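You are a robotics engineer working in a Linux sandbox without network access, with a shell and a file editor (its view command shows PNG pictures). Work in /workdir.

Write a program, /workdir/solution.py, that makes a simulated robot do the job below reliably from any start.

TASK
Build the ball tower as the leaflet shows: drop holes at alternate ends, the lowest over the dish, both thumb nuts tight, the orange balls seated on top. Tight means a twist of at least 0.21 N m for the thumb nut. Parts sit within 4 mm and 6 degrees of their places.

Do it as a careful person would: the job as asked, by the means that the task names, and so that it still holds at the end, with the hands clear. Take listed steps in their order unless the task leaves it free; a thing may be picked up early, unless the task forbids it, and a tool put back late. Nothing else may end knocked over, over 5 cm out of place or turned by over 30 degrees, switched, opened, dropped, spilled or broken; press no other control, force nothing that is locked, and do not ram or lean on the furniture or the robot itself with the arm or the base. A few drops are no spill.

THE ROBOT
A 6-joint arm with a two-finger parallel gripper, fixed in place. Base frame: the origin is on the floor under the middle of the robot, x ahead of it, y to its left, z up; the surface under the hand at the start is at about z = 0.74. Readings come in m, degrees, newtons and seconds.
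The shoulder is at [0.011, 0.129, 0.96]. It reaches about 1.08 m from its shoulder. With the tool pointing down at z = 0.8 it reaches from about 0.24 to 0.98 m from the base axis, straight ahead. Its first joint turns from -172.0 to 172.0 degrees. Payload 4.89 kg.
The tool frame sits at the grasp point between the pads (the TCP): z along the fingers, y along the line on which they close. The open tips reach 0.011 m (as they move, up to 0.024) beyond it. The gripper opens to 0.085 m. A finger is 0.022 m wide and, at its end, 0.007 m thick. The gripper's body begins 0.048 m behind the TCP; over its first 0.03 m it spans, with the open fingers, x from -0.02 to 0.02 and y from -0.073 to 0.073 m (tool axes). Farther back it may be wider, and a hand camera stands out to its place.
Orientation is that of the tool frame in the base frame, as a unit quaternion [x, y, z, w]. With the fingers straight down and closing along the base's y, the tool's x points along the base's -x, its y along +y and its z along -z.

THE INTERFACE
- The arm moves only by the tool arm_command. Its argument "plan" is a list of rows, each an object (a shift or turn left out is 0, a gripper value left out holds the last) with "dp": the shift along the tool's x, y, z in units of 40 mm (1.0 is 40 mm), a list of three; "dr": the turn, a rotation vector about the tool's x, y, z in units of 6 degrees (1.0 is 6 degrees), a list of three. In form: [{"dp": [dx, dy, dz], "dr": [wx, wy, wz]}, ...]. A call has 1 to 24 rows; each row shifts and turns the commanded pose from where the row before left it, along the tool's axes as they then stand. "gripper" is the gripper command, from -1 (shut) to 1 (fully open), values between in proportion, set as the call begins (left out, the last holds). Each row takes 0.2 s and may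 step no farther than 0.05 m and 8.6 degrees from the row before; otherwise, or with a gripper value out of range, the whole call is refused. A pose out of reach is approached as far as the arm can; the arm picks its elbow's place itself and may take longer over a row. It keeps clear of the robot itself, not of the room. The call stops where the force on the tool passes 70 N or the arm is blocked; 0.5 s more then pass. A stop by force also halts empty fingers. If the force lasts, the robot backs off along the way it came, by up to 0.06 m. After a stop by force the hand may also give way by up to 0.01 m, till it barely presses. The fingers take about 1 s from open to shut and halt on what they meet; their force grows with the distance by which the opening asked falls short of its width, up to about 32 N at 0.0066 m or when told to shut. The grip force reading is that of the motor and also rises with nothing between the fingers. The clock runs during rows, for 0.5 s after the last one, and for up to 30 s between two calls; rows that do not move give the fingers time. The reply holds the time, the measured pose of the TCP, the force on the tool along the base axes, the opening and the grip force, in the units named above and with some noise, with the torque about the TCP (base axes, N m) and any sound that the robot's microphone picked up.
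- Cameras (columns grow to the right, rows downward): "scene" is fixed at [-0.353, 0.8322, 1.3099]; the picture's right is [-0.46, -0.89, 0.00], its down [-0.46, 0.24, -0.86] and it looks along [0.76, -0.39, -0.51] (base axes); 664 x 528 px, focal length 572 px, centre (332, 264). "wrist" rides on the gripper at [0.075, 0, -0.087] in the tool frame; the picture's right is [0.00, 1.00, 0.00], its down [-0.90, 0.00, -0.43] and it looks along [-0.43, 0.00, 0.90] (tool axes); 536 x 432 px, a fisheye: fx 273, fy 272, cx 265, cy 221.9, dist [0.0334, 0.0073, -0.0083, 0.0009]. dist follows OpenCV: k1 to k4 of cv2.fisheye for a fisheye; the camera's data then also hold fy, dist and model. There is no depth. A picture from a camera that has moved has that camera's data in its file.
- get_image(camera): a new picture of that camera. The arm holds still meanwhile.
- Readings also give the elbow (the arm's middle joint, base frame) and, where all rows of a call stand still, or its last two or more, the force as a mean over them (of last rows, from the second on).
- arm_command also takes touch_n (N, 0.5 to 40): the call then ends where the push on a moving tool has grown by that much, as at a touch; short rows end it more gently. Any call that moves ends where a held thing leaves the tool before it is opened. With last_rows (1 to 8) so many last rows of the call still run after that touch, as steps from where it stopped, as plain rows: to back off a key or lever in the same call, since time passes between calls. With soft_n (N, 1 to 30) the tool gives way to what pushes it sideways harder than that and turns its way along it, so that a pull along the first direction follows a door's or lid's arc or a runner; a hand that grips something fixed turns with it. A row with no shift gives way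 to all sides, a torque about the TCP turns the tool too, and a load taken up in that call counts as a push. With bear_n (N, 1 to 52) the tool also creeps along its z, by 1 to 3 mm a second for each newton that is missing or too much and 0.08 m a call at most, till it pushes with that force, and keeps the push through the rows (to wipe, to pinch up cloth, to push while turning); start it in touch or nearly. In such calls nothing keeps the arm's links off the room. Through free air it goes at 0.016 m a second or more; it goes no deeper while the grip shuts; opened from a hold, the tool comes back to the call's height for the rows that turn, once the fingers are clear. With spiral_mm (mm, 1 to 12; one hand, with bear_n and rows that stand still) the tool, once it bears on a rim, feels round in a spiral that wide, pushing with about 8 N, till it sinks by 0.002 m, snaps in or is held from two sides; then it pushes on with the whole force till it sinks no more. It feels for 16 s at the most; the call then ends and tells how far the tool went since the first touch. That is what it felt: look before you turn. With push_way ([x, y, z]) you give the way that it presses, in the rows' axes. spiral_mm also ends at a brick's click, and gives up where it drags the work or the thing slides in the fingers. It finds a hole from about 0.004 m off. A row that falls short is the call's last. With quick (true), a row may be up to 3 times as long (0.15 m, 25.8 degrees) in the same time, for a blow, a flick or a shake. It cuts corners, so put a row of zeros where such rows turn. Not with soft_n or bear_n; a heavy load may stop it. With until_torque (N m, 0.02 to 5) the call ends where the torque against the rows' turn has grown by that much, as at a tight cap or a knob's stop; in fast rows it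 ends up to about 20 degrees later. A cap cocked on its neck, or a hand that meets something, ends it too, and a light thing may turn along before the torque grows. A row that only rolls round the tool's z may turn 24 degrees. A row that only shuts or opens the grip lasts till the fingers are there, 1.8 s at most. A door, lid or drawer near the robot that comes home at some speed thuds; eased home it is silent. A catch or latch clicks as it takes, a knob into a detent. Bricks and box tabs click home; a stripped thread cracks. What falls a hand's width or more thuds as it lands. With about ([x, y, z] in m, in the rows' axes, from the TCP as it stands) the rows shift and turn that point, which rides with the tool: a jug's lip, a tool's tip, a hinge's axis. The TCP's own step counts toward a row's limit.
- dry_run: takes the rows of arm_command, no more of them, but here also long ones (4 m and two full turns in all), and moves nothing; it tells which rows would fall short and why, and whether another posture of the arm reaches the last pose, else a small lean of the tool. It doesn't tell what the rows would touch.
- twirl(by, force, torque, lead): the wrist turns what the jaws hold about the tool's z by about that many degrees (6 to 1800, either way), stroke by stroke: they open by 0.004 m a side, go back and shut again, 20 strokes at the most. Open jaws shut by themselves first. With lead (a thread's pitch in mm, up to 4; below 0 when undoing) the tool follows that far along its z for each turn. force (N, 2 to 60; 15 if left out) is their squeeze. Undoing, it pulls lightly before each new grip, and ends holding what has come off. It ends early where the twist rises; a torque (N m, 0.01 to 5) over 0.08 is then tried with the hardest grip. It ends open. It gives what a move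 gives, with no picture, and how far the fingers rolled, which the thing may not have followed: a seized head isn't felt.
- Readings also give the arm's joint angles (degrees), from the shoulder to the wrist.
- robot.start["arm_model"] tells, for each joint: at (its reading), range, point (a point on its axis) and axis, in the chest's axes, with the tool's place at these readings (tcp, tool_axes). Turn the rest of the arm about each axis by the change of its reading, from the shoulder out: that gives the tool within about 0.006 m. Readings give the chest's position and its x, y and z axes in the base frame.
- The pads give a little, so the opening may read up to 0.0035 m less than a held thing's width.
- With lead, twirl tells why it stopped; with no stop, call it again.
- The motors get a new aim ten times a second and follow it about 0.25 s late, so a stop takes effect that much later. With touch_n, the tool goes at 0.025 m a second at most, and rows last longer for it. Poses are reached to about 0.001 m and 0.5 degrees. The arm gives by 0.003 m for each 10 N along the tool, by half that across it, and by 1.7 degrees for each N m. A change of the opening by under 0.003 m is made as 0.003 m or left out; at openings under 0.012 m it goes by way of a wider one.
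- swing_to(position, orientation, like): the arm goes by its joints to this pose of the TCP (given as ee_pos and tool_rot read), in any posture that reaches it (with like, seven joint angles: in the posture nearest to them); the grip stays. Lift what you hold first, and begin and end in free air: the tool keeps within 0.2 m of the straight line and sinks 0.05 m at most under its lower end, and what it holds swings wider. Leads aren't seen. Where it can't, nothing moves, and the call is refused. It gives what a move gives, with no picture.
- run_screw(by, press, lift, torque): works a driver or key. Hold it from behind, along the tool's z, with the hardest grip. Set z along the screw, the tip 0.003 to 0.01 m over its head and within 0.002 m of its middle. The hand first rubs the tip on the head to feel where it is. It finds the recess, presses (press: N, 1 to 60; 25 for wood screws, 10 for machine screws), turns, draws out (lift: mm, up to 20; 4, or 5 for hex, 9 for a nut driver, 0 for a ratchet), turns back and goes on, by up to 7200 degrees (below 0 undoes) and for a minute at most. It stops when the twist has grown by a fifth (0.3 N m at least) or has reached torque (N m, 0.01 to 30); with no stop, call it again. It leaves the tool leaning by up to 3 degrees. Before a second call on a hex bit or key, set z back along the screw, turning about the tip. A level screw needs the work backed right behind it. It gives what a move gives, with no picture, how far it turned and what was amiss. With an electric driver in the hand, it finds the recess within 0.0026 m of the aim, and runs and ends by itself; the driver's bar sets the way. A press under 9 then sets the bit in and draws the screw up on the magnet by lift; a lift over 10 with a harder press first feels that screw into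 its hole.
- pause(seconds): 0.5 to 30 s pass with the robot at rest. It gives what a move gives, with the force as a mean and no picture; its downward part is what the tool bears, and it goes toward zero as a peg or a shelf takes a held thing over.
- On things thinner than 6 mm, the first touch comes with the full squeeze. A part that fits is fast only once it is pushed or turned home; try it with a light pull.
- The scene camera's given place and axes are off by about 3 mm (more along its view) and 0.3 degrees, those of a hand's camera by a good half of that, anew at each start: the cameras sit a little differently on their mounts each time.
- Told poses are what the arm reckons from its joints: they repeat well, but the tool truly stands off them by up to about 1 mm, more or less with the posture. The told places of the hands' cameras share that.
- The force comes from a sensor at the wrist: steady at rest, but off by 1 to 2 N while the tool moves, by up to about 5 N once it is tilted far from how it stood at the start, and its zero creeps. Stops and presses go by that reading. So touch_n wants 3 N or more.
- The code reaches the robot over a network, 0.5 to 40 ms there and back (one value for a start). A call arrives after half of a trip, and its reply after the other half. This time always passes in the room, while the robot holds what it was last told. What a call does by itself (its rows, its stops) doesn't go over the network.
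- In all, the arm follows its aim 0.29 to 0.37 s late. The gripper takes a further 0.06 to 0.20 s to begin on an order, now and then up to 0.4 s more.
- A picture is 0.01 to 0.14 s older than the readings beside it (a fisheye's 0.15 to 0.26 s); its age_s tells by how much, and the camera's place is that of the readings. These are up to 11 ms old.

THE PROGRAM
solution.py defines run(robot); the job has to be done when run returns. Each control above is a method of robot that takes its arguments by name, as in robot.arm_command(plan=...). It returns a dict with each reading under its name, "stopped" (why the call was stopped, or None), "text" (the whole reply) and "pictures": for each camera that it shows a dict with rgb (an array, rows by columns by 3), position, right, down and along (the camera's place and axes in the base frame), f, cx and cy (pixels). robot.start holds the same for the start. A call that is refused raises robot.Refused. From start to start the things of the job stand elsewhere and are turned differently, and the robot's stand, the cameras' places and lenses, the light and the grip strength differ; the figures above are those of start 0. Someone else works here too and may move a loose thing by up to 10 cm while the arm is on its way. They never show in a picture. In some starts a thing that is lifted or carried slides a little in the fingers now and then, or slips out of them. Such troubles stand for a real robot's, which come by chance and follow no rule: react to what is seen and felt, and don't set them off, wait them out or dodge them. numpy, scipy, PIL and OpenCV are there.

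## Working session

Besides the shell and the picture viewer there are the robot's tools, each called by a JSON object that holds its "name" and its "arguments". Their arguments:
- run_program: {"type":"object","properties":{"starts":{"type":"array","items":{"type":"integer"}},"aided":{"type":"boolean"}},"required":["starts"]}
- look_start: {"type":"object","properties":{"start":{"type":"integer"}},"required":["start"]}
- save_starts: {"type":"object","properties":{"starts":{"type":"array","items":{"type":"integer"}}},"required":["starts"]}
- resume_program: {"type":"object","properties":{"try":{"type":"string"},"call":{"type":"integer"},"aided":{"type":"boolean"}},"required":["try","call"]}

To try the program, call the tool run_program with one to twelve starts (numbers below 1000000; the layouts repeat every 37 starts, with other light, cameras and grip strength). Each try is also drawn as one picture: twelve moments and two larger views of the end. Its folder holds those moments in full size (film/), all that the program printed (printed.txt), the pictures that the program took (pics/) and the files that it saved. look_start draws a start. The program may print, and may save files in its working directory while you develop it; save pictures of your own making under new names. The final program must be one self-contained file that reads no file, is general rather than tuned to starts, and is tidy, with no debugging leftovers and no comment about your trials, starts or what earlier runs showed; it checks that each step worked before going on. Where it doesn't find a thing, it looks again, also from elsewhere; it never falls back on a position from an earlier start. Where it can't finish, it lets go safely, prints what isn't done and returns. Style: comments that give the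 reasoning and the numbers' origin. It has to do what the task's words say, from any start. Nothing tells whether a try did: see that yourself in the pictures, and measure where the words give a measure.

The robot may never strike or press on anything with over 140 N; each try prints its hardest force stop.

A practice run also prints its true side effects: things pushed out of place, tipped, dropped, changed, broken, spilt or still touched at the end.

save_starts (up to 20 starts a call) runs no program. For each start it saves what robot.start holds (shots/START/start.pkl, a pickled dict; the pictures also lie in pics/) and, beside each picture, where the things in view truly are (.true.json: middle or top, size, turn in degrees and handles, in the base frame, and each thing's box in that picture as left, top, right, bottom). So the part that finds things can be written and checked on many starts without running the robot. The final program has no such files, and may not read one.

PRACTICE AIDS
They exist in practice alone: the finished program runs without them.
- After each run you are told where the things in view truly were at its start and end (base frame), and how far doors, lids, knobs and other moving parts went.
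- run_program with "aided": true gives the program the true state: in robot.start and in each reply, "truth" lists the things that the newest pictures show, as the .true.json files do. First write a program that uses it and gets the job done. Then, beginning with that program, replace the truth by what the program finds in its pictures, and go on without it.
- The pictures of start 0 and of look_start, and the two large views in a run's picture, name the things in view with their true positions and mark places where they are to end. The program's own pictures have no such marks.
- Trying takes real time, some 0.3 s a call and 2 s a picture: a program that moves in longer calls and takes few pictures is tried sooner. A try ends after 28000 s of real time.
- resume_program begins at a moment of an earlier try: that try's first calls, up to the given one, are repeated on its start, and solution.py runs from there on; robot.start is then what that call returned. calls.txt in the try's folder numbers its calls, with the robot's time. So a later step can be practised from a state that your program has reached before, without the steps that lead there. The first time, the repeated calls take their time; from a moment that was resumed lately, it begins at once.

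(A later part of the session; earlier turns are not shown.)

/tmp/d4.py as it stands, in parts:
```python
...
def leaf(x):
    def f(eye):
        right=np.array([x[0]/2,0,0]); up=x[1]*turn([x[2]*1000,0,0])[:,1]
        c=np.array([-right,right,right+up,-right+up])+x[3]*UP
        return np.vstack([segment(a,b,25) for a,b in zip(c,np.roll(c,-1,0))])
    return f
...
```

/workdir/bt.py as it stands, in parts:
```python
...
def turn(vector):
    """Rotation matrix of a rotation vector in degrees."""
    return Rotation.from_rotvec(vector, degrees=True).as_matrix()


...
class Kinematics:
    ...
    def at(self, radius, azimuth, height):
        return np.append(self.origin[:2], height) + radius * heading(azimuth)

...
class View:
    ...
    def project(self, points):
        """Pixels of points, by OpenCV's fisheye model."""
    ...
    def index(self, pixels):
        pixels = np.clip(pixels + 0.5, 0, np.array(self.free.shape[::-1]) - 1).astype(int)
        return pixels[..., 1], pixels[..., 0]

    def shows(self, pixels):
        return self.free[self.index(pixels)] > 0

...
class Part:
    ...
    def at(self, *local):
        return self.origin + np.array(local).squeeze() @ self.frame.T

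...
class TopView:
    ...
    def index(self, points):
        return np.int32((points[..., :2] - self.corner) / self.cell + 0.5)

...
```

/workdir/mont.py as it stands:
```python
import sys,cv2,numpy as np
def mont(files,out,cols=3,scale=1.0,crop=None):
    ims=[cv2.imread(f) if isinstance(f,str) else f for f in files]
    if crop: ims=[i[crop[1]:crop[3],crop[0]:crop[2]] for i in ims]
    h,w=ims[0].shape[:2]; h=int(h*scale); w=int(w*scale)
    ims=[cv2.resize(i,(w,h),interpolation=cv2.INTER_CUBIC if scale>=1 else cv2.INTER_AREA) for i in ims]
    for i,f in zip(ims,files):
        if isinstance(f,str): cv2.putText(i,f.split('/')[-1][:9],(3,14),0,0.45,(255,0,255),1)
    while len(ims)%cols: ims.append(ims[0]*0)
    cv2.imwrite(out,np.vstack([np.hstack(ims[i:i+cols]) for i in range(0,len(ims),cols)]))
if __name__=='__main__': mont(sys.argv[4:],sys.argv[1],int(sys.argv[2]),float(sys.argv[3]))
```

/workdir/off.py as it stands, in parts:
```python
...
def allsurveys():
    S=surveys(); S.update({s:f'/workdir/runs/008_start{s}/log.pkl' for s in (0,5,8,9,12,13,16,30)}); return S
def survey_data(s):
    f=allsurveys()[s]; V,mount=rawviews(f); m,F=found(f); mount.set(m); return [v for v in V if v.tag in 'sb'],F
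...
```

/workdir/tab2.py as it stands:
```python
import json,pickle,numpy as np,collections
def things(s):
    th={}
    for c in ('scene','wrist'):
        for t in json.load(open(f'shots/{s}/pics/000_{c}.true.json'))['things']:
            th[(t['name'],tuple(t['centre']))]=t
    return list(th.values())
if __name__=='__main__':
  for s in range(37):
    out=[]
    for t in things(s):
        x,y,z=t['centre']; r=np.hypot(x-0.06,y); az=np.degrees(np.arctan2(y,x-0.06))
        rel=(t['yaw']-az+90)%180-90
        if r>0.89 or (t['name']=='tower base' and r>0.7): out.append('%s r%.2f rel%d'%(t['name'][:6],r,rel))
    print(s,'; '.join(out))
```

```bash
cd /workdir && cat src/d_find.py src/e_bench.py
```

```text
# --------------------------------------------------------------------------------------
# Finding things in a set of pictures
# --------------------------------------------------------------------------------------

class TopView:
    """Pictures blended into a map of a level plane: its colours, and its edges' directions."""

    def __init__(self, views, height, cell=0.0015):
        self.height, self.cell = height, cell
        # Each picture serves for a square about the place that it is aimed at.
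        aims = np.array([view.eye + (view.eye[2] - height) * view.axes[:, 2] * [0.7, 0.7, 0] for view in views])
        spans = np.array([[min(0.36, 1.5 * (view.eye[2] - height))] for view in views])
        self.corner = np.min(aims - spans, 0)[:2]
        size = self.index(np.max(aims + spans, 0)) + 2
        self.colour, self.edges = np.zeros((*size, 3), np.float32), np.zeros(size, np.complex64)
        self.weight = np.full(size, 1e-9, np.float32)
        for view, first, last in zip(views, self.index(aims - spans), self.index(aims + spans)):
            window = np.s_[first[0]:last[0], first[1]:last[1]]
            points = self.place(np.moveaxis(np.mgrid[window], 0, -1))
            pixels = view.project(points)
            colour = view.colours(pixels)
            # Steep sights count most: they show the least of the things' sides.
            slant = np.sum((points - view.eye)[..., :2] ** 2, -1) / (view.eye[2] - height) ** 2
            weight = cv2.blur(cv2.erode(np.float32(view.shows(pixels)), np.ones((13, 13))), (9, 9))
            weight *= np.exp(-slant / 0.15 - 4 * view.glare[view.index(pixels)])
            level = np.log(cv2.GaussianBlur(colour, (0, 0), 0.7) + 20)
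            # Squaring the gradient makes an edge the same whichever side is the brighter.
            square = np.mean((np.gradient(level, axis=0) + 1j * np.gradient(level, axis=1)) ** 2, 2)
            steep = np.sqrt(np.abs(square)) + 1e-9
            self.edges[window] += weight * square / steep ** 2 * np.clip((steep - 0.012) / 0.035, 0, 1)
            self.colour[window] += weight[..., None] * colour
            self.weight[window] += weight
        self.edges /= self.weight
        self.colour /= self.weight[..., None]

    def index(self, points):
        return np.int32((points[..., :2] - self.corner) / self.cell + 0.5)

    def place(self, index):
        return np.insert(self.corner + index * self.cell, 2, self.height, axis=-1)

    def search(self, pieces, yaws, count):
        """The best places (point, yaw, score) for a shape whose pieces all have to lie on edges."""
        reach = max(np.hypot(rows[:, 0], rows[:, 1]).max() for rows in pieces)
        shrink = 3 if reach > 0.05 else 1
        field = ndimage.gaussian_filter(self.edges, 0.6 * shrink)[::shrink, ::shrink]
        (height, width), cell = field.shape, self.cell * shrink
        margin = int(reach / cell) + 2
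        real, imaginary = np.pad(field.real, margin), np.pad(field.imag, margin)
        best, best_yaw = np.zeros(field.shape, np.float32), np.zeros(field.shape)
        for yaw in yaws:
            score, spin = 1.0, turn([0, 0, yaw]).T
            for rows in pieces:
                total = np.zeros(field.shape, np.float32)
                for (i, j, _), (x, y, _) in zip(np.int32(rows[:, :3] @ spin / cell + margin + 0.5), rows[:, 3:6] @ spin):
                    window = np.s_[i:i + height, j:j + width]
                    total += cv2.addWeighted(real[window], y * y - x * x, imaginary[window], -2 * x * y, 0)
                score = score * np.maximum(total / len(rows), 0.02)
            best_yaw[score > best] = yaw
            best = np.maximum(best, score)
        best **= 1 / len(pieces)
        peaks = np.argwhere((best == ndimage.maximum_filter(best, 9)) & (best > 0.1))
        peaks = peaks[np.argsort(-best[tuple(peaks.T)])[:count]]
        return [(self.place(peak * shrink), best_yaw[tuple(peak)], best[tuple(peak)]) for peak in peaks]

    def table_colour(self):
        """Most of what is plain and right under the camera is table."""
        return np.median(self.colour[(self.weight > 0.3 * self.weight.max()) & (np.abs(self.edges) < 0.05)], 0)


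def box_pieces(size):
    x, y = size[0] / 2, size[1] / 2
    return [segment([-x, y, 0], [x, y, 0], 14), segment([-x, -y, 0], [x, -y, 0], 14),
            np.vstack([segment([end, -y, 0], [end, y, 0], 4) for end in (-x, x)])]


def ring_pieces(radius):
    return [arc(0 * UP, radius, 8, EDGE, middle, 120) for middle in (0, 120, 240)]


def steepest(views, point, count=3):
    """The views that show a point best: from nearly above, and without glare."""
    showing = [view for view in views if view.shows(view.project(point))]
    return sorted(showing, key=lambda view: 0.3 * view.glare[view.index(view.project(point))] - unit(view.eye - point)[2])[:count]


def tint(part, places, views, white):
    """Hue (degrees), saturation and brightness, against the table's, of places on a part."""
    colours = []
    for view in views:
        pixels = view.project(part.at(places))
        colours += list(view.colours(pixels[None])[0][view.shows(pixels)])
    colour = np.median(colours or [white], 0) / white
    return cv2.cvtColor(np.float32(colour)[None, None], cv2.COLOR_RGB2HSV)[0, 0]


def spot(x, z, radius):
    return arc([x, 0, z], radius, 12)[:, :3]


def fit_streak(part, views):
    """Fits a lying spacer. It mirrors the grey table, so it shows only by the gleam along its back."""
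    groups = [segment([x, 0, 0], [x + 0.008, 0, 0], 4) for x in (-0.012, -0.004, 0.004)]
    groups += [segment([-0.012, y, 0], [0.012, y, 0], 4) for y in (-0.009, 0.009)]
    groups += [segment([x, -0.003, 0], [x, 0.003, 0], 4) for x in (-0.015, 0.015)]
    groups += [arc(0 * UP, 0.023, 4, EDGE, middle, 60) for middle in range(0, 360, 60)]
    places = np.vstack(groups)
    centre, yaw = part.centre, bearing(part.frame[:, 2])
    for step, turn_step in ((0.002, 6), (0.0007, 2)):
        poses = np.array(list(itertools.product(range(-3, 4), repeat=3))) * [step, step, turn_step] + [*centre[:2], yaw]
        points = (np.insert(poses[:, :2], 2, centre[2] + 0.007, axis=1)[:, None]
                  + places[:, :1] * heading(poses[:, 2:]) + places[:, 1:2] * heading(poses[:, 2:] + 90))
        # In the blue channel the wooden tray, too, is darker than the gleam.
        level = np.log(np.stack([view.colours(view.project(points))[..., 2] for view in views]) + 10)
        level = level.reshape(len(views), len(poses), -1, 4).mean(-1)
        contrast = level[..., :3].min(-1) - level[..., 3:].max(-1)
        best = np.argmax((contrast + 2 * (level[..., :3].mean(-1) - level[..., 3:7].mean(-1))).mean(0))
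        centre[:2], yaw = poses[best, :2], poses[best, 2]
    result = lying_spacer(centre, yaw)
    result.match = np.mean(np.clip(contrast[:, best] / 0.25, -1, 1))
    return result


def lying_spacer(point, yaw):
    radius, length = ROUND["spacer"]
    return Part("spacer", [*point[:2], TABLE + radius] - length / 2 * heading(yaw), turn([0, 0, yaw]) @ turn([0, 90, 0]))


def refit(part, views):
    """The part as these views show it, if it lies within a few pixels of where it was thought to."""
    if part.lying:
        return fit_streak(part, views)
    return fit(part, views, reaches=(16, 12, 8, 6, 4, 2.5) if part.kind == "leaflet" else (8, 5, 3, 2, 1.5, 1.5))


def looks_right(part, views, white):
    """Whether the colours, too, are those of this kind. Names a ramp after its hue."""
    if part.kind == "ramp":
        hue, saturation, _ = tint(part, spot(0.093, part.height, 0.006), views, white)
        part.name = min(RAMPS, key=lambda name: abs(wrap(hue - RAMPS[name])))
        return saturation > 0.12
    if part.kind == "ball":
        hue, saturation, _ = tint(part, spot(0, part.height / 2, 0.004), views, white)
        return 10 < hue < 42 and saturation > 0.15 + tint(part, spot(0, 0, 0.016), views, white)[1]
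    if part.kind == "leaflet":
        face = spot(0, 0, 0.1) @ turn([LEAFLET_SLOPE, 0, 0]).T + 0.12 * turn([LEAFLET_SLOPE, 0, 0])[:, 1]
        return part.match > 0.7 and tint(part, face, views, white)[2] > 1
    if part.lying:
        return tint(part, segment(0 * UP, part.height * UP, 12)[:, :3], views, white)[1] < 0.25
    if part.kind in ("spacer", "nut"):
        bore, face = (tint(part, spot(0, part.height, radius), views, white) for radius in (0.001, 0.0068))
        return bore[2] < 0.75 * face[2] and (part.kind == "nut" or face[1] < 0.25)
    if part.kind in ("dish", "funnel"):
        return tint(part, spot(0, part.height, 0.02), views, white)[1] < 0.25
    # Pale wood burns out to white in strong light, so it goes by its outline alone.
    return part.match > 0.55


def guesses(kind, low, high, count):
    """Rough poses for a kind, from the top views at the low things' level and at the high ones'."""
    def on_table(point, yaw):
        return Part(kind, [*point[:2], TABLE], turn([0, 0, yaw]))

    if kind == "leaflet":
        foot = [segment([x, 0, 0], [x + 0.14, 0, 0], 8) for x in (-0.21, -0.07, 0.07)]
        return [[on_table(point, yaw + 180 * (heading(yaw + 90) @ point < 0))]
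                for point, yaw, _ in low.search(foot, np.arange(0, 180, 2), 16)]
    if kind == "lying spacer":
        return [[lying_spacer(point, yaw)] for point, yaw, _ in low.search(box_pieces((0.023, 0.009)), np.arange(0, 180, 15), 120)]
    top = high if (BOXES.get(kind) or ROUND[kind])[-1] > 0.02 else low
    if kind in BOXES:
        return [[on_table(point, yaw), on_table(point, yaw + 180)]
                for point, yaw, _ in top.search(box_pieces(BOXES[kind]), np.arange(0, 180, 3), count + 6)]
    pieces = ring_pieces(ROUND[kind][0]) + (ring_pieces(0.0044) if kind in ("spacer", "nut") else [])
    return [[on_table(point, 0)] for point, _, _ in top.search(pieces, [0], 2 * count + 14)]


def find(wanted, views, known, agreeing=3):
    """Finds up to so many things of each kind, apart from the known ones, best first.

    A find has to match in that many views at once, which rules out the leaflet's drawings.
    """
    low, high = TopView(views, TABLE + 0.012), TopView(views, TABLE + 0.025)
    white, found = low.table_colour(), []

    def taken(part):
        """Only the parts' tray has things on it."""
        return any(other.solid().distance(part.centre) < 0.004 for other in known + found if other.kind != "board")

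    def set_down(part):
        for board in known + found:
            if board.kind == "board" and part.kind in ROUND and not part.lying:
                if board.solid().distance(part.origin + 0.001 * UP) < 0:
                    # A ball lies in one of the tray's holes.
                    part.origin[2] = TABLE + board.height - 0.0022 * (part.kind == "ball")
        return part

    for kind in sorted(wanted, key=["leaflet", "base", "board", "ramp", "bar", "funnel", "dish", "nut", "ball", "spacer"].index):
        missing = wanted[kind]
        for shape in [kind] + ["lying spacer"] * (kind == "spacer"):
            fitted = []
            for options in guesses(shape, low, high, missing) if missing else []:
                seen_in = steepest(views, options[0].centre, 6 if kind == "leaflet" else agreeing)
                if seen_in and not taken(options[0]):
                    part = max((refit(set_down(option), seen_in) for option in options), key=lambda p: p.match)
                    if part.match > 0.45 and looks_right(part, seen_in, white):
                        fitted.append(part)
            for part in sorted(fitted, key=lambda p: -p.match):
                if missing and not taken(part):
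                    found.append(part)
                    missing -= 1
    return found


# --------------------------------------------------------------------------------------
# What lies where, and how the hand can get at it
# --------------------------------------------------------------------------------------

class Bench:
    """The base with what is built on it, the loose things, and a map of the other clutter."""

    def __init__(self, kin):
        self.kin, self.base, self.things = kin, None, []
        self.map = self.room_map = None

    def note_clutter(self, views):
        """Whatever is not plain grey table and not a known thing counts as clutter."""
        self.map = top = TopView(views, TABLE + 0.008, 0.002)
        _, saturation, value = cv2.split(cv2.cvtColor(top.colour / top.table_colour(), cv2.COLOR_RGB2HSV))
        blocked = ndimage.binary_opening((np.abs(top.edges) > 0.7) | (saturation > 0.14) | (value > 1.5) | (value < 0.3))
        cells = np.argwhere(blocked)
        for part in [self.base] + self.things:
            blocked[tuple(cells[part.solid().distance(top.place(cells)) < 0.014].T)] = False
        self.room_map = ndimage.distance_transform_edt(np.pad(~blocked[1:-1, 1:-1], 1)) * top.cell

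    def room(self, points):
        """Distance over the table from these points to the nearest clutter."""
        index = np.clip(self.map.index(points), 0, np.array(self.room_map.shape) - 1)
        return self.room_map[index[..., 0], index[..., 1]]

    def solids(self, but=None):
        return [part.solid() for part in self.things if part is not but] + (self.base.solids() if self.base else [])

    def trouble(self, points, frames, gap, rise, solids):
        """For each hand pose, how tight it is to come down to it by rise: 0 is roomy, inf impossible."""
        balls = hand_balls(gap)
        cost = np.zeros(len(points))
        for height in np.linspace(0, rise, 4):
            alive = np.flatnonzero(np.isfinite(cost))
            q = self.kin.joints(points[alive] + height * UP, frames[alive])
            reached = ~np.isnan(q[:, 0])
            cost[alive[~reached]] = np.inf
            alive, q = alive[reached], q[reached]
            hand, arm = clearance(self.kin, q, balls, solids)
            tight = 4 * np.maximum(0, 1 - hand / 0.008) ** 2 + 4 * np.maximum(0, 1 - arm / 0.025) ** 2
            # Stay off the last joint's stops and the stretched elbow, to leave room for corrections.
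            tight += np.abs(q[:, 5]) / 400 + np.maximum(0, np.abs(q[:, 5]) - 150) / 15 + np.maximum(0, 22 - q[:, 2]) / 7
            cost[alive] = np.where((hand > 0.001) & (arm > 0.003), np.maximum(cost[alive], tight), np.inf)
        # The clutter is up to about 30 mm high.
        centres = points[:, None] + np.einsum("nij,mj->nmi", frames, balls[:, :3])
        gaps = np.maximum(self.room(centres), centres[..., 2] - TABLE - 0.03) - balls[:, 3]
        return cost + np.clip(1 - gaps.min(1) / 0.008, 0, 2)

    def best_pose(self, held, targets, gap, rise):
        """The target that is the least trouble to put the held part at, and that trouble."""
        costs = self.trouble(*hand_poses(held, targets), gap, rise, self.solids())
        return targets[np.argmin(costs)], costs.min()


class Grip:
    """A way to hold a part: the hand's pose, its opening on the way down, and the width held."""

    def __init__(self, part, spot, frame, width, bite, opening, cost=0.0):
        self.frame, self.width, self.opening, self.cost = frame, width, opening, cost
        # The finger tips' lowest corner, open or shut, stays bite above what the part stands on.
        corners = np.array([(x, y * (gap / 2 + 0.007), tip_reach(gap))
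                            for x in (-0.011, 0.011) for y in (-1, 1) for gap in (width, opening)])
        self.point = spot - (tip_reach(width) - 0.005) * frame[:, 2]
        self.point[2] = (TABLE if part.lying else part.origin[2]) + bite - np.min(corners @ frame[2])
        self.held = part.in_tool(self.point, frame)
        self.spot = (spot - part.origin) @ part.frame


# How far above a part's underside the finger tips stay. On a spacer that clears the tray's
# pegs; on nut, funnel and ball it clears the top bar once they are seated.
BITE = {"spacer": 0.012, "nut": 0.004, "dish": 0.003, "funnel": 0.013, "ball": 0.0045, "ramp": 0.002, "bar": 0.012}


def firm_grips(part):
    """Grips with the pads flat on the part's sides, so that it stays just as it lay."""
    if part.lying:
        return []
    leans = [0] if part.kind == "nut" else [0, 6, -6, 12, -12, 18, -18, 24, -24, 32, -32, 40, -40]
    if part.kind in ROUND:
        width = 2 * ROUND[part.kind][0]
        ways = [(azimuth, 0.0) for azimuth in range(0, 360, 15)]
    else:
        width = BOXES[part.kind][1]
        ways = [(part.yaw + flip, offset) for flip in (0, 180) for offset in (-0.02, -0.035, -0.05, 0, 0.02, 0.035)]
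    return [Grip(part, part.origin + offset * heading(azimuth), hand_frame(azimuth, lean), width, BITE[part.kind],
                 width + play, abs(lean) / 12 + abs(offset) / 0.03 + (play < 0.01))
            for azimuth, offset in ways for lean in leans for play in (0.016, 0.007)]


def loose_grips(part):
    """Grips that are only good for moving a part to where a firm one can be had."""
    if part.lying:
        # Leaning by about half a right angle one way, the hand stands it up by leaning the other way.
        axis = bearing(part.frame[:, 2])
        return [Grip(part, part.centre + np.sign(lean) * 0.002 * heading(azimuth), hand_frame(azimuth, lean), 0.018, 0.0015, 0.034,
                     abs(abs(lean + 7) - 45) / 10)
                for azimuth in (axis, axis + 180) for lean in (-65, -58, -52, -45, -38, 25, 32, 38, 45)]
    if part.kind in ROUND:
        width = 2 * ROUND[part.kind][0]
        return [Grip(part, part.origin, hand_frame(azimuth, lean), width, BITE[part.kind], width + 0.014, abs(lean) / 12)
                for azimuth in range(0, 360, 15) for lean in range(-48, 49, 8)]
    width, grips = BOXES[part.kind][1], []
    for flip, lean, side, x in itertools.product((0, 180), range(-45, 46, 15), range(-36, 37, 4), (0, 0.03, -0.03, 0.06, -0.06, 0.09, -0.09)):
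        frame, cost = hand_frame(part.yaw + flip, lean, side), abs(lean) / 20 + abs(side) / 6 + abs(x) / 0.04
        grip = Grip(part, part.at(x, 0, 0), frame, width, BITE[part.kind] * (side == 0) + 0.0015 * (side != 0), width + 0.01, cost)
        # Tipped sideways, the upper finger has to come down beside the part, too.
        upper_tip = grip.point[2] + tip_reach(width) * frame[2, 2] + abs(frame[2, 1]) * width / 2 - 0.006 * abs(frame[2, 0])
        if upper_tip < part.origin[2] + part.height - 0.005:
            grips.append(grip)
        elif part.kind == "ramp" and 0 <= x <= 0.06 and abs(lean) <= 15:
            # Else it goes into the channel, and the two take the wall on the hand's side.
            wall = -np.sign(frame[:, 2] @ part.frame[:, 1]) * 0.0138
            grips.append(Grip(part, part.at(x, wall, 0), frame, 0.0065, 0.0015, 0.017, cost + 1))
    return grips


def hand_poses(held, targets):
    """Where the hand has to be for the held part to be at each target."""
    frames = np.array([target.frame @ held.frame.T for target in targets])
    return np.array([target.origin for target in targets]) - frames @ held.origin, frames


def hand_pose(held, target):
    return [table[0] for table in hand_poses(held, [target])]


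def turned_ways(target):
    """A round part is as well placed however it is turned about its axis."""
    if target.kind not in ROUND:
        return [target]
    return [Part(target.kind, target.origin, turn([0, 0, yaw]), target.name) for yaw in range(0, 360, 15)]


def choose_grip(bench, part, grips, place_cost):
    """The least troublesome grip, counting what place_cost makes of it; None if none will do."""
    costs = np.array([grip.cost for grip in grips])
    for opening in {grip.opening for grip in grips}:
        some = [i for i, grip in enumerate(grips) if grip.opening == opening]
        costs[some] += bench.trouble(np.array([grips[i].point for i in some]), np.array([grips[i].frame for i in some]),
                                     opening, HOVER, bench.solids(but=part))
    best, least = None, np.inf
    for i in np.argsort(costs)[:120]:
        if costs[i] < least:
            total = costs[i] + place_cost(grips[i].held, grips[i].opening)
            if total < least:
                best, least = grips[i], total
    return best
```

```bash
cd /workdir && cat src/f_work.py src/g_build.py t/dev.py t/e4.py
```

```text
# --------------------------------------------------------------------------------------
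# Looking, travelling, picking up and putting down
# --------------------------------------------------------------------------------------

class Worker:
    """The arm, its camera and what is known of the bench."""

    def __init__(self, robot):
        self.robot, self.arm = robot, Arm(robot)
        self.kin, self.bench = self.arm.kin, Bench(self.arm.kin)
        self.mount = Mount(robot.start["pictures"]["wrist"], self.arm.p, self.arm.frame)
        self.unbuilt = dict(KIT)
        self.held = self.grip = None        # the part in the fingers, in the tool's frame, and how

    def look(self):
        picture = self.robot.get_image(camera="wrist")["pictures"]["wrist"]
        return View(picture, self.arm.p, self.arm.gap, self.mount)

    def bulk(self, gap):
        """Balls that cover the hand and what it holds."""
        balls = list(hand_balls(gap))
        if self.held and self.held.kind in ROUND:
            radius, height = ROUND[self.held.kind]
            balls.append([*self.held.centre, np.hypot(radius, height / 2)])
        elif self.held:
            balls += [[*self.held.at(x, 0, self.held.height / 2), 0.021] for x in np.linspace(-0.108, 0.108, 11)]
        return np.array(balls)

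    def check_hold(self):
        """The pads give by up to 3.5 mm; fingers that are closer than that hold nothing."""
        if self.held and self.arm.gap < self.grip.width - 0.0045:
            name, self.held = self.held.name, None
            raise Mishap("the %s is not in the fingers" % name)

    def move(self, point, frame=None, **options):
        """In a straight line. False if it ended at a touch."""
        arrived = self.arm.line(point, frame, **options)
        if self.held and not arrived:
            self.arm.wait(2)
        self.check_hold()
        return arrived

    def travel(self, point, frame, gap=None, still=3):
        """To a pose by a clear way. False if there is none."""
        arm, goal = self.arm, self.kin.joints(point, frame)[0]
        if np.isnan(goal[0]):
            return False
        stops = route(self.kin, arm.q, goal, self.bulk(max(gap or 0, arm.gap)), self.bench.solids())
        if stops is None:
            return False
        for q in stops:
            if q is goal or np.abs(q - goal).max() > 1 and np.abs(q - arm.q).max() > 1:
                if not arm.through(joint_line(arm.q, q), still=still * (q is goal), gap=gap):
                    why = arm.stopped
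                    arm.wait(2)
                    self.check_hold()
                    raise Mishap("the arm was " + why)
        self.check_hold()
        return True

    def go(self, point, frame, **options):
        if not self.travel(point, frame, **options):
            raise Mishap("there is no clear way to %s" % np.round(point, 2))

    def view_from(self, point, azimuth):
        """A list with the picture from this place, or an empty one if the hand cannot get there."""
        if not self.travel(point, hand_frame(azimuth), gap=None if self.held else 0.085):
            return []
        view = self.look()
        return [view.without(self.held.carried(view.tcp, view.frame)) if self.held else view]

    def sweep(self, rings):
        """Pictures from above, on arcs round the robot that face where the scene camera is aimed."""
        scene = self.robot.start["pictures"]["scene"]
        middle = self.kin.polar(scene["position"] + scene["along"] * (0.85 - scene["position"][2]) / scene["along"][2])[1]
        return [view for radius, azimuths in rings for azimuth in middle + np.array(azimuths)
                for view in self.view_from(self.kin.at(radius, azimuth, TRAVEL), azimuth + 180)]

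    def views_of_base(self):
        base = self.bench.base
        azimuths = sorted(base.yaw + np.arange(4) * 90, key=lambda a: wrap(a - 180 - self.kin.polar(base.origin)[1]))
        return [view for azimuth in azimuths
                for view in self.view_from(base.origin + 0.285 * UP - 0.02 * heading(azimuth), azimuth)]

    def views_round(self, point):
        """Three pictures of the table about a point."""
        radius, azimuth = self.kin.polar(point)
        radius = np.clip(radius, 0.42, 0.8)
        places = [(radius, azimuth - 4 / radius), (radius - 0.1, azimuth), (radius, azimuth + 4 / radius)]
        return [view for place in places for view in self.view_from(self.kin.at(*place, TRAVEL), place[1] + 180)]

    def survey(self):
        """Finds the kit, and on the way how the camera really sits on the hand."""
        bench = self.bench
        self.move([*self.arm.p[:2], TRAVEL])
        views = []
        for rings in SWEEPS:
            views += self.sweep(rings)
            # Till the mount is known, two views do not agree, so each thing is fitted in one.
            large = find({"leaflet": 2, "base": 1, "board": 1, "ramp": 4, "bar": 1}, views, [], agreeing=1)
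            if any(part.kind == "base" for part in large):
                break
        else:
            raise Failed("the tower's base is nowhere to be seen")
        bench.base = Tower(next(part for part in large if part.kind == "base"))
        bench.things = [part for part in large if part.kind != "base"]
        rolled = self.views_of_base()
        calibrate([(part, steepest(views, part.centre, 4) + steepest(rolled, part.centre, 4))
                   for part in large if part.kind != "leaflet"], self.mount)
        views += rolled
        bench.base = fit(bench.base, steepest(views, bench.base.centre, 4))
        bench.things = find({**KIT, "base": 0, "leaflet": 2, "board": 1}, views, [bench.base])
        bench.note_clutter(views)

    def find_missing(self, views):
        bench = self.bench
        missing = {kind: count - sum(part.kind == kind for part in bench.things + [bench.base])
                   for kind, count in self.unbuilt.items()}
        missing = {kind: count for kind, count in missing.items() if count > 0}
        if views and missing:
            bench.things += find(missing, views, bench.things + [bench.base])

    def loose(self, name):
        """The loose parts of this name; if none is known, the bench is searched."""
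        for rings in [None] + SWEEPS:
            if rings:
                self.find_missing(self.sweep(rings))
            parts = [part for part in self.bench.things if part.name == name]
            if parts:
                return parts
        raise Failed("no %s is to be seen" % name)

    def fit_held(self, view):
        """Measures how the part sits in the fingers now: it may have slid, or swung about the pads."""
        rest = self.held.carried(view.tcp, view.frame)
        pads = view.tcp + 0.015 * view.frame[:, 2]
        scales = np.diag([0.005, 0.001, 0.0015, 1.0, 3.0, 0.5])
        freedom = np.hstack([scales[:, :3] @ view.frame.T, scales[:, 3:] @ view.frame.T])
        best = fit(rest, [view], freedom, pivot=pads)
        self.held = best.in_tool(view.tcp, view.frame)
        return best

    def take(self, part, grip):
        """Picks a part up and lifts it clear of the table."""
        arm = self.arm
        self.go(grip.point + HOVER * UP, grip.frame, gap=grip.opening)
        seen = refit(part, [self.look()])
        self.bench.things.remove(part)
        if seen.match < 0.4:
            raise Mishap("the %s is not where it was" % part.name)
        point, frame = hand_pose(grip.held, seen)
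        if not self.move(point, frame, step=0.005, touch_n=7) and arm.p[2] > point[2] + 0.002:
            self.move(point + HOVER * UP)
            raise Mishap("the fingers came down on something beside the %s" % part.name)
        # Asked for 7 mm less than the width, the fingers press with their full force.
        arm.wait(4, gap=max(0, grip.width - 0.007))
        self.grip, self.held = grip, seen.in_tool(arm.p, arm.frame)
        self.held.origin[1] -= self.held.at(grip.spot)[1]
        self.move(point + HOVER * UP, step=0.012, still=3)
        self.fit_held(self.look())

    def let_go(self, rise):
        self.held = None
        self.arm.wait(4, gap=self.grip.opening)
        self.move(self.arm.p + rise * UP, step=0.015, still=3)


# --------------------------------------------------------------------------------------
# The steps of the leaflet
# --------------------------------------------------------------------------------------

class Builder(Worker):
    """Builds the tower. Places are parts given in the base's own frame, so they follow the base."""

    def target(self, place):
        return place.carried(self.bench.base.origin, self.bench.base.frame)

    def pose(self, place, up=0.0):
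        """Where the hand has to be for the held part to be so far above its place."""
        point, frame = hand_pose(self.held, self.target(place))
        return point + up * UP, frame

    def height_over(self, place):
        return self.arm.p[2] - self.pose(place)[0][2]

    def fetch(self, place, rise):
        """Takes a part for this place. Gives the place, turned to suit the arm."""
        bench, targets = self.bench, turned_ways(self.target(place))
        for _ in range(3):
            parts = sorted(self.loose(place.name), key=lambda part: (part.lying, self.kin.polar(part.origin)[0]))
            for part in parts:
                grip = choose_grip(bench, part, firm_grips(part), lambda held, gap: bench.best_pose(held, targets, gap, rise)[1])
                if grip:
                    self.take(part, grip)
                    return bench.best_pose(self.held, targets, grip.opening, rise)[0].in_tool(bench.base.origin, bench.base.frame)
            self.bring_near(parts[0])
        raise Failed("the %s cannot be gripped so that it can be built in" % place.name)

    def sight(self, place, up, aside=0.0):
        """Measures the held part and the tower in one picture, so that the camera's errors cancel."""
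        point, frame = self.pose(place, up)
        self.go(point + aside * frame[:, 1], frame)
        view = self.look()
        view = view.without(self.fit_held(view))
        base = fit(self.bench.base, [view])
        if base.match < 0.45:
            raise Mishap("the base is not where it was")
        # The rods' tops are what counts, and they are nearer to the camera.
        base.rods_only = True
        self.bench.base = fit(base, [view], ON_TABLE * [[0.03], [0.03], [0.01]], (2.5, 1.5, 1.5))
        self.bench.base.rods_only = False

    def set_in(self, place, rise):
        """For dish, funnel and balls: lowers the part till it rests."""
        place = self.fetch(place, rise)
        self.sight(place, rise)
        self.move(*self.pose(place, 0.012), step=0.005, touch_n=7, still=2)
        self.move(*self.pose(place, -0.003), step=0.002, touch_n=4)
        say(self, place.name, self.height_over(place) * 1000)
        self.let_go(rise)
        self.look()

    def settle(self, point, frame):
        """The arm leaves out small steps, so a small error is mended by going away and coming back."""
        arm = self.arm
        self.move(point, frame, step=0.011, still=2)
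        for angle in (0, 135, 270, 45):
            twist = turn_between(frame, arm.frame)[2] * (self.held.kind in BOXES)
            if np.hypot(*(arm.p - point)[:2]) + ROD_X * abs(np.radians(twist)) < 0.0004:
                return
            arm.follow([point + 0.004 * (heading(angle) + UP), point], [frame @ turn([0, 0, 1.5 * np.sign(twist)]), frame], still=2)

    def thread(self, place, aside=0.0):
        """Brings the held part down over the rods, to its place."""
        arm, top = self.arm, ROD_TOP - self.target(place).origin[2]
        touch = 7 if place.kind in ROUND else 4
        for count, offset in enumerate(SEARCH):
            if count % 3 == 0:
                self.sight(place, top + 0.034, aside)
            point, frame = self.pose(place, top + 0.004)
            self.settle(point + offset, frame)
            free = arm.force, arm.torque
            e = arm.p - point
            self.move(point + offset - (top + 0.007) * UP, frame, step=0.004, touch_n=touch)
            say(self, place.name, e[:2] * 1000, (self.arm.p - self.pose(place)[0]) * 1000)
            if self.height_over(place) < top - 0.005 and self.work_down(place, touch, *free):
                return top
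            self.move([*arm.p[:2], point[2]], step=0.005)
        raise Failed("the %s does not go onto the rods" % place.name)

    def work_down(self, place, touch, free_force, free_torque):
        """Frees a part that catches on its way down the rods, as it does where their thread ends."""
        arm = self.arm
        for count in range(12):
            if self.height_over(place) < 0.0025:
                return True
            self.move(arm.p + 0.004 * UP, step=0.004, still=3)
            held = self.fit_held(self.look())
            # Level it, if it has swung in the fingers.
            spin = turn(np.degrees(np.cross(held.frame[:, 2], UP)))
            push, twist = (arm.force - free_force) * [1, 1, 0], (arm.torque - free_torque)[2]
            # The holes have 0.5 mm of play a side: go that far from the side that presses, or else any way.
            shift = 0.0005 * unit(push) + push / 6000 if np.linalg.norm(push) > 0.8 else 0.0006 * heading(137 * count)
            if abs(twist) > 0.06 and place.kind in BOXES:
                spin = turn([0, 0, 0.3 * np.sign(twist)]) @ spin
            point, frame = held.centre + shift + spin @ (arm.p - held.centre), spin @ arm.frame
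            self.move(point, frame, still=1)
            self.move([*point[:2], self.pose(place, -0.003)[0][2]], frame, step=0.004, touch_n=touch + count // 3)
            say(self, '  again', push, twist, shift * 1000, (self.arm.p - self.pose(place)[0]) * 1000)
        return False

    def add_spacer(self, x):
        # The palm would meet the rod's top, so the spacer slides the rest of the way by itself.
        place = self.fetch(Part("spacer", [x, 0, ROD_TOP - TABLE - 0.062]), 0.09)
        self.let_go(self.thread(place) + 0.02)
        self.look()

    def add_level(self, place):
        top = ROD_TOP - self.target(place).origin[2]
        self.bench.base.stack = place.origin[2]
        place = self.fetch(place, top + 0.02)
        self.thread(place, 0.03)
        self.bench.base.stack = place.origin[2] + place.height
        self.let_go(top + 0.02)
        self.look()

    def build(self):
        level = BOXES["base"][2]
        self.set_in(Part("dish", [DROP_X, 0, level]), 0.22)
        for count, name in enumerate(RAMPS):
            self.add_spacer(-ROD_X)
            self.add_spacer(ROD_X)
            level += ROUND["spacer"][1]
            self.add_level(Part("ramp", [0, 0, level], turn([0, 0, 180 * count]), name))
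            level += BOXES["ramp"][2]
        self.add_level(Part("bar", [0, 0, level]))

import pickle,glob,time
np.set_printoptions(precision=2,suppress=True,linewidth=200)
def loaded(robot,cls=Worker):
    """dev only: a worker with the saved survey of this start"""
    import os
    s=int(os.getcwd().split('start')[1].split('_')[0]); f=sorted(glob.glob('/workdir/runs/0[01][812]_start%d/log.pkl'%s))[-1]
    w=cls(robot); m,L=pickle.load(open(f.replace('log.pkl','found.pkl'),'rb')); L0=pickle.load(open(f,'rb'))[0]; w.mount=Mount(*L0[0][1:4]); w.mount.set(m)
    F=[Part(k,o,fr,n) for k,o,fr,n,_ in L]; w.bench.base=Tower([p for p in F if p.kind=='base'][0]); w.bench.things=[p for p in F if p.kind!='base']
    V=[View(pic,p,gap,w.mount) for tag,pic,p,Fr,gap in L0 if tag in 'sb']; w.bench.note_clutter(V)
    w.arm.line([*w.arm.p[:2], TRAVEL]); return logged(w)
def logged(w):
    w.log=[]; look=w.look
    def lk(*a,**k):
        v=look(*a,**k); w.log.append((v.data,v.tcp,v.frame,w.arm.gap,w.held and (w.held.kind,w.held.origin,w.held.frame),(w.bench.base.origin,w.bench.base.frame,getattr(w.bench.base,'stack',.022)) if w.bench.base else None,(w.mount.error,w.mount.told_place,w.mount.told_axes)))
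        pickle.dump(w.log[-1],open('view%03d.pkl'%(len(w.log)-1),'wb')); return v
    w.look=lk; return w
def say(w,*a):
    r=w.arm.reply; print('%.0f'%r['time_s'],*a,'p',np.round(w.arm.p,4).tolist(),'F',w.arm.force,'gap',w.arm.gap,(w.arm.stopped or '')[:30],*[l for l in r['text'].split('\n') if l.startswith(('heard','the '))])
class Again:
    """dev only: a robot whose start has the arm model also after a resume"""
    def __init__(s,robot):
        import os
        n=int(os.getcwd().split('start')[1].split('_')[0]); s.r=robot; s0=pickle.load(open('/workdir/shots/%d/start.pkl'%(n%37),'rb'))
        s.start={**s0,**robot.start,'pictures':s0['pictures']}
    def __getattr__(s,k): return getattr(s.r,k)

def run(robot):
    w=loaded(robot,Builder)
    fh=w.fit_held
    def f(v):
        old=w.held; r=fh(v); return r
    w.fit_held=f
    for n in('add_spacer','add_level'):
        def wrap_(fn):
            def g(*a):
                try: fn(*a)
                except Mishap as e:
                    say(w,e); w.move(w.arm.p+.05*UP); w.find_missing(w.views_round(w.arm.p)); fn(*a)
                w.unbuilt['spacer' if fn.__name__=='add_spacer' else a[0].kind]-=1
            return g
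        setattr(w,n,wrap_(getattr(w,n)))
    w.unbuilt['dish']=0
    try: w.build()
    except Failed as e: print('FAILED',e)
```

View /workdir/start0/pics/000_scene.png

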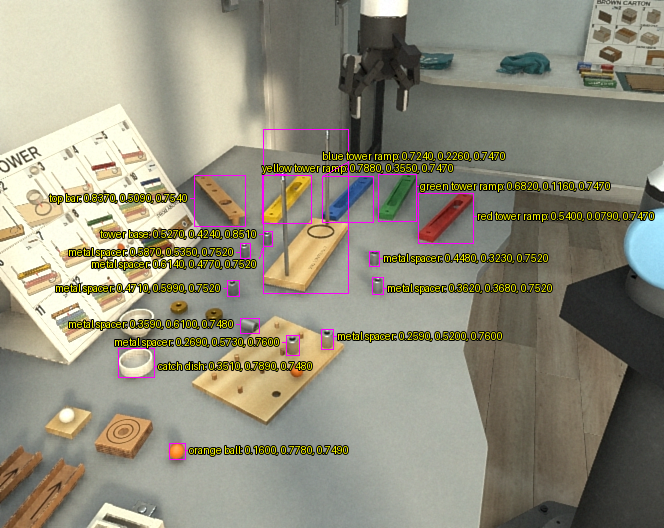

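```bash
cd /workdir && ls runs | tail -30; ls runs/020_start39 | head -30; cat runs/020_start39/printed.txt | cut -c1-220 | head -80; cat off.py; cat t/e6.py
```

```text
008_start16
008_start30
008_start5
008_start8
008_start9
009_start0
010_start0
011_start38
011_start39
012_start40
012_start41
012_start43
012_start44
012_start47
012_start48
012_start52
012_start57
012_start58
012_start59
012_start60
012_start61
013_start39
014_start39
015_start39
016_start39
017_start0
018_start39
019_start39
020_start39
021_start1
calls.txt
film
film.png
pics
printed.txt
solution.py
view000.pkl
view001.pkl
view002.pkl
view003.pkl
view004.pkl
view005.pkl
view006.pkl
view007.pkl
view008.pkl
view009.pkl
view010.pkl
view011.pkl
view012.pkl
view013.pkl
view014.pkl
view015.pkl
view016.pkl
view017.pkl
view018.pkl
view019.pkl
view020.pkl
view021.pkl
view022.pkl
view023.pkl
41 dish -1.361181257774624 p [0.3314, 0.3179, 0.7884] F [-0.2  -0.3   0.27] gap 0.048 
81 spacer [0.67 0.36] [ 0.67 -0.54 -2.28] p [0.4322, 0.4655, 0.9375] F [ 0.5  0.5 -0.2] gap 0.0164 
112 spacer [ 0.12 -0.03] [ 0.02  0.47 -2.16] p [0.3108, 0.2829, 0.9342] F [ 0.4 -0.3  0. ] gap 0.0176 
153 red [-0.41  0.01] [ -0.31  -0.19 160.55] p [0.371, 0.375, 0.9711] F [-0.05 -0.35  0.57] gap 0.034 
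159   again [-0.09 -0.03  0.  ] -0.04 [0.6 0.  0. ] [ -0.03  -0.06 152.39] p [0.3716, 0.3751, 0.963] F [ 0.14 -0.3   0.37] gap 0.034 
171   again [-0.2  -0.13  0.  ] 0.0 [-0.44  0.41  0.  ] [-1.41  0.07 27.54] p [0.3697, 0.3741, 0.8379] F [ 1.37 -0.95 -0.54] gap 0.034 
176   again [ 2.34 -1.66 -0.  ] -0.08 [ 0.8  -0.57 -0.  ] [-1.39 -0.63 25.04] p [0.3699, 0.3739, 0.8356] F [ 0.05 -0.4  -0.55] gap 0.034 
183   again [-0.66 -0.14 -0.  ] 0.01 [0.38 0.47 0.  ] [-0.51  0.42 -0.23] p [0.3707, 0.3745, 0.8102] F [ 0.16 -0.37  0.96] gap 0.034 
216 spacer [ 0.27 -0.25] [ 0.37 -0.45 -2.45] p [0.4289, 0.4625, 0.9352] F [ 0.1 -0.6  0.2] gap 0.0168 
248 spacer [-0.14  0.16] [-0.24 -0.04 -3.32] p [0.3121, 0.2831, 0.9343] F [ 0.4 -0.4 -0.1] gap 0.018 
289 yellow [-0.4  -0.09] [ -0.1    0.21 120.64] p [0.3703, 0.3746, 0.9707] F [ 0.38 -0.44  0.47] gap 0.034 
294   again [-0.34  0.18 -0.  ] 0.02 [0.6 0.  0. ] [  0.94   0.29 119.59] p [0.3711, 0.3746, 0.9698] F [ 0.65  0.5  -1.29] gap 0.034 
299   again [-0.77  0.   -0.  ] 0.01 [-0.44  0.41  0.  ] [ -0.45   0.2  120.75] p [0.3695, 0.374, 0.9707] F [ 0.04 -0.48  0.32] gap 0.034 
304   again [-0.51  0.01  0.  ] 0.02 [ 0.04 -0.6   0.  ] [ -0.16   0.23 120.84] p [0.3696, 0.3738, 0.9707] F [0.38 0.16 0.8 ] gap 0.034 
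309   again [-0.11 -0.3   0.  ] 0.03 [0.38 0.47 0.  ] [  0.76   0.35 112.61] p [0.3705, 0.3743, 0.9622] F [ 0.39 -0.05  0.71] gap 0.034 
321   again [-0.31  0.4  -0.  ] 0.0 [-0.59 -0.08  0.  ] [ 1.22  0.75 -1.11] p [0.3702, 0.3736, 0.848] F [-0.06 -0.01  0.81] gap 0.034 
354 spacer [-0.19 -0.31] [ 0.61 -0.11 -2.68] p [0.4285, 0.4629, 0.9347] F [ 0.1 -0.5  1. ] gap 0.018 
389 spacer [-0.12 -0.17] [ 0.58 -0.07 -2.54] p [0.3105, 0.2818, 0.9343] F [0.8 0.  0.1] gap 0.0168 
428 green [-0.02  0.2 ] [-0.02  0.4  82.21] p [0.3694, 0.3734, 0.9697] F [-0.69 -0.49  0.82] gap 0.034 
433   again [-0.42  0.37 -0.  ] 0.0 [0.6 0.  0. ] [ 0.38 -0.09 82.79] p [0.37, 0.373, 0.9698] F [-0.68 -0.74  0.65] gap 0.034 
438   again [-0.38  0.43 -0.  ] -0.02 [-0.44  0.41  0.  ] [ 0.64 -0.08 82.66] p [0.3701, 0.3731, 0.9694] F [ 0.38 -0.21 -0.04] gap 0.034 
443   again [-0.25  0.16 -0.  ] 0.0 [ 0.04 -0.6   0.  ] [ 0.34  0.39 83.06] p [0.37, 0.3734, 0.9698] F [-0.19 -0.2   1.74] gap 0.034 
448   again [-0.57  0.27 -0.  ] 0.0 [0.38 0.47 0.  ] [ 0.25  0.63 82.84] p [0.37, 0.3736, 0.9694] F [-0.26  0.17  0.94] gap 0.034 
453   again [-0.41 -0.27 -0.  ] 0.0 [-0.59 -0.08  0.  ] [ 0.56  0.26 82.86] p [0.3703, 0.3734, 0.9693] F [ 0.08 -0.72  0.5 ] gap 0.034 
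458   again [-0.39 -0.12 -0.  ] 0.01 [ 0.49 -0.34  0.  ] [ 0.44  0.11 82.72] p [0.3702, 0.3732, 0.9692] F [ 0.12 -0.74  0.53] gap 0.034 
463   again [-0.12  0.4  -0.  ] 0.01 [-0.12  0.59  0.  ] [ 0.31  0.16 82.05] p [0.3701, 0.3734, 0.9687] F [ 0.18 -0.17  0.03] gap 0.034 
468   again [-0.3   0.34 -0.  ] 0.01 [-0.31 -0.51  0.  ] [ 0.36 -0.06 81.89] p [0.3701, 0.3734, 0.9686] F [ 0.12 -0.38  0.45] gap 0.034 
478   again [ 0.07  0.81 -0.  ] 0.0 [ 0.05  0.63 -0.  ] [ 0.24  0.26 -0.45] p [0.3699, 0.3738, 0.8859] F [-0.19 -0.21  0.64] gap 0.034 
511 spacer [0.25 0.01] [ 0.45  0.61 -2.54] p [0.4293, 0.4641, 0.9342] F [ 0.4 -0.5  0.5] gap 0.018 
553 spacer [ 0.09 -0.64] [-0.01  0.56 -3.52] p [0.3076, 0.2816, 0.9346] F [ 0.4 -0.1 -0.2] gap 0.0168 
594 blue [ 0.77 -0.12] [ 0.17  0.28 42.98] p [0.3698, 0.3722, 0.9702] F [-0.09 -0.05  0.62] gap 0.034 
599   again [ 0.38 -0.03 -0.  ] -0.01 [0.6 0.  0. ] [ 0.38 -0.18 43.27] p [0.3701, 0.372, 0.9704] F [-1.51  0.77  0.92] gap 0.034 
606   again [-1.96  0.79 -0.  ] -0.01 [-0.79  0.32 -0.  ] [-0.01  0.17  4.42] p [0.3697, 0.3721, 0.9312] F [ 0.01 -0.31 -1.05] gap 0.034 
611   again [-0.95 -0.08 -0.  ] -0.03 [-0.66 -0.06 -0.  ] [-0.69  0.48  3.78] p [0.369, 0.3723, 0.9304] F [ 1.32  2.36 -0.33] gap 0.034 
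616   again [ 1.35  2.95 -0.  ] -0.03 [ 0.43  0.95 -0.  ] [ 0.13  1.44 -0.41] p [0.3698, 0.3736, 0.9264] F [ 0.45 -0.42  1.  ] gap 0.034 
647 the base is not where it was p [0.3931, 0.3572, 1.0308] F [ 0.24 -0.35 -0.26] gap 0.0356 
FAILED no bar is to be seen
import pickle,glob
from bt import *
from tab2 import things
from mont import mont
np.set_printoptions(precision=2,suppress=True,linewidth=200)
KIND={'tow':'base','cat':'dish','met':'spacer','red':'ramp','yel':'ramp','gre':'ramp','blu':'ramp','top':'bar','ora':'ball'}
def truth_parts(s):
    out=[]
    for t in things(s%37):
        k=KIND[t['name'][:3]]; c=np.array(t['centre'])
        if t['tilt']>45: continue
        z=TABLE if t['foot_top_z'][0]<0.743 else t['foot_top_z'][0]
        out.append(Part(k,[c[0],c[1],z],turn([0,0,t['yaw']]),t['name'].split()[0] if k=='ramp' else k))
    return out
def loadviews(s,run='008'):
    log,t=pickle.load(open(f'runs/{run}_start{s}/log.pkl','rb')); mount=Mount(); V=[]
    for tag,pic,p,F,gap in log:
        v=View(pic,p,gap,mount); v.tag=tag; V.append(v)
    return V,mount,t
def draw(view,parts,k=3,box=None,mask=False):
    im=view.data['rgb'][:,:,::-1].copy()
    if mask: im[view.free==0]=im[view.free==0]//2+np.array([90,0,60],np.uint8)
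    im=cv2.resize(im,None,fx=k,fy=k,interpolation=cv2.INTER_CUBIC)
    for p in parts:
        rows=p.outline((view.eye-p.origin)@p.frame)
        for u in view.project(p.at(rows[:,:3])): cv2.circle(im,tuple(np.int32((u+.5)*k*8-4)),8,(255,255,0),-1,cv2.LINE_AA,3)
    if box is not None:
        c=(view.project(np.array(box[0]))+.5)*k; im=cv2.getRectSubPix(im,(box[1],box[2]),(float(c[0]),float(c[1])))
    return im
def near_views(part,V,maxang=40):
    out=[]
    for v in V:
        d=v.eye-part.origin
        if np.degrees(np.arctan2(np.hypot(*d[:2]),d[2]))<maxang and v.shows(v.project(part.origin)): out.append(v)
    return out
def calviews(s,tags='sb'):
    V,mount,_=loadviews(s); mount.set(pickle.load(open('/tmp/mounts.pkl','rb'))[s])
    return [v for v in V if v.tag in tags]
def fitdims(make,x0,items,scale,reaches=(4,2.5,2,1.5,1.5,1.5,1.5)):
    """make(x)-> outline fn; items: (part, views); parts refit on the table"""
    x=np.array(x0,float); parts=[Part('tmp',p.origin,p.frame) for p,_ in items]; n=len(x)
    for reach in reaches:
        N=np.eye(n+3*len(parts))*.3; R=np.zeros(len(N)); ms=[]
        for i,(p,(_,W)) in enumerate(zip(parts,items)):
            idx=np.r_[:n,n+3*i:n+3*i+3]
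            for v in W:
                def px(xx,pp):
                    return v.project(pp.at(make(xx)((v.eye-p.origin)@p.frame)[:,:3]))
                OUTLINES['tmp']=make(x); rows=make(x)((v.eye-p.origin)@p.frame)
                e=find_edges(p,v,reach)
                if not len(e[0]): continue
                sel=[np.argmin(np.linalg.norm(rows[:,:3]-q,axis=1)) for q in e[0]]
                p0=px(x,p); cols=[px(x+1e-3*scale*d,p) for d in np.eye(n)]+[px(x,p.moved(1e-3*w)) for w in ON_TABLE]
                if any(c.shape!=p0.shape for c in cols): continue
                w=edge_weights(e,reach); J=np.column_stack([np.sum((c-p0)[sel]*e[1],1)/1e-3 for c in cols])*w[:,None]; r=np.sum((p0[sel]-e[2])*e[1],1)*w
                N[np.ix_(idx,idx)]+=J.T@J; R[idx]+=J.T@r
        d=-np.linalg.solve(N,R); x+=d[:n]*scale; parts=[p.moved(d[n+3*i:n+3*i+3]@ON_TABLE) for i,p in enumerate(parts)]
    OUTLINES['tmp']=make(x)
    return x,parts,np.array([match(p,W) for p,(_,W) in zip(parts,items)])
def surveys():
    out={}
    for f in sorted(glob.glob('/workdir/runs/01[12]_start*/log.pkl')): out[int(f.split('start')[1].split('/')[0])]=f
    return out
def rawviews(f):
    log,_=pickle.load(open(f,'rb')); mount=Mount(log[0][1],log[0][2],log[0][3]); V=[]
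    for tag,pic,p,F,gap in log:
        v=View(pic,p,gap,mount); v.tag=tag; V.append(v)
    return V,mount
def report(s,F):
    T=things(s%37)
    def ok(p):
        t=min(T,key=lambda t:np.hypot(*(p.centre-t['centre'])[:2])); d=np.hypot(*(p.centre-t['centre'])[:2])
        if d>.005: return '?' if p.kind not in('board','leaflet','funnel','nut') else ''
        if p.kind in BOXES and abs(wrap(p.yaw-t['yaw']))>3 or p.kind=='ramp' and p.name not in t['name'] or p.kind in ROUND and abs(p.centre[2]-t['centre'][2])>.002: return '!'
        return ''
    return ' '.join('%s%s%s%d'%(p.name[:3],'L'*int(p.lying),ok(p),100*p.match) for p in F)
def found(f):
    mount,L=pickle.load(open(f.replace('log.pkl','found.pkl'),'rb')); F=[]
    for k,o,fr,n,m in L: F.append(Part(k,o,fr,n)); F[-1].match=m
    return mount,F

def allsurveys():
    S=surveys(); S.update({s:f'/workdir/runs/008_start{s}/log.pkl' for s in (0,5,8,9,12,13,16,30)}); return S
def survey_data(s):
    f=allsurveys()[s]; V,mount=rawviews(f); m,F=found(f); mount.set(m); return [v for v in V if v.tag in 'sb'],F
def runview(run,i):
    pic,p,F,gap,held,base,m=pickle.load(open(glob.glob(f'/workdir/runs/{run}*/view%03d.pkl'%i)[0],'rb')); M=Mount.__new__(Mount); M.told_place,M.told_axes=m[1:]; M.set(m[0]); v=View(pic,p,gap,M)
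    v.held=held and Part(*held).carried(p,F); v.base=base and Tower(Part('base',*base[:2]))
    if base and len(base)>2: v.base.stack=base[2]
    v.gap=gap; return v
def dots(im,view,P,k,col=(0,255,255)):
    for u in view.project(np.reshape(P,(-1,3))): cv2.circle(im,tuple(np.int32((u+.5)*k*8-4)),8,col,-1,cv2.LINE_AA,3)
def crop(im,view,P,k,w,h):
    c=(view.project(np.array(P))+.5)*k; return cv2.getRectSubPix(im,(w,h),(float(c[0]),float(c[1])))

def run(robot):
    np.set_printoptions(precision=2,suppress=True,linewidth=200)
    w=Worker(robot); arm=w.arm; rng=np.random.default_rng(0)
    P=np.array([.45,.25,1.03]); F=hand_frame(150,-6); w.travel(P,F)
    def err(p,f): return np.r_[(arm.p-p)*1000,turn_between(f,w.look().frame)]
    E=[]
    for i in range(10):
        s=[.0003,.003][i%2]; p=P+rng.normal(0,s,3); f=F@turn(rng.normal(0,s*400,3)); t=arm.reply['time_s']
        arm.note(robot.swing_to(position=list(p),orientation=list(Rotation.from_matrix(f).as_quat()),like=arm.reply['joint angles'])); e=err(p,f); dt=arm.reply['time_s']-t
        print(e,'%.1f'%dt,end=' | ')
        if i>5:
            rows=[{'dp':list(f.T@(-UP)*.0075/.04)}]*20; arm.note(robot.arm_command(plan=rows,touch_n=7)); print(err(p-.15*UP,f),end=''); arm.line(P,F)
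        print()
```

```bash
cd /workdir && ls -t v | head -60; ls v | grep -i leaf
```

```text
a.png
m.png
lay.png
m18.png
m12.png
m6.png
m0.png
s1.png
s0.png
```

```bash
cd /workdir && cat > /tmp/leaf.py <<'E'
import sys; sys.path.insert(0,'/workdir')
from off import *
best=None
for s in allsurveys():
    V,F=survey_data(s)
    for L in [p for p in F if p.kind=='leaflet']:
        fr=L.frame@turn([60,0,0]); c=L.at(0,0,.006)+.15*fr[:,1]
        for v in V:
            cs=[c+a*.2*fr[:,0]+b*.14*fr[:,1] for a in(-1,1) for b in(-1,1)]
            lo=c-.09*fr[:,1]
            d=v.eye-lo
            if v.shows(v.project(np.array([lo,lo+.15*fr[:,0],lo-.15*fr[:,0]]))).all():
                sc=(d@fr[:,2])/np.linalg.norm(d)**2*(1-v.glare[v.index(v.project(lo))])
                if best is None or sc>best[0]: best=(sc,s,v,c,fr)
sc,s,v,c,fr=best; print(sc,s)
g=np.mgrid[.15:-.15:-.0003,-.21:.21:.0003]
P=c+g[0][...,None]*fr[:,1]+g[1][...,None]*fr[:,0]
im=cv2.remap(v.data['rgb'],np.float32(v.project(P)),None,cv2.INTER_CUBIC)
cv2.imwrite('/workdir/v/leaf.png',im[:,:,::-1])
E
python3 /tmp/leaf.py
```

```text
2.1606306524998478 38
```

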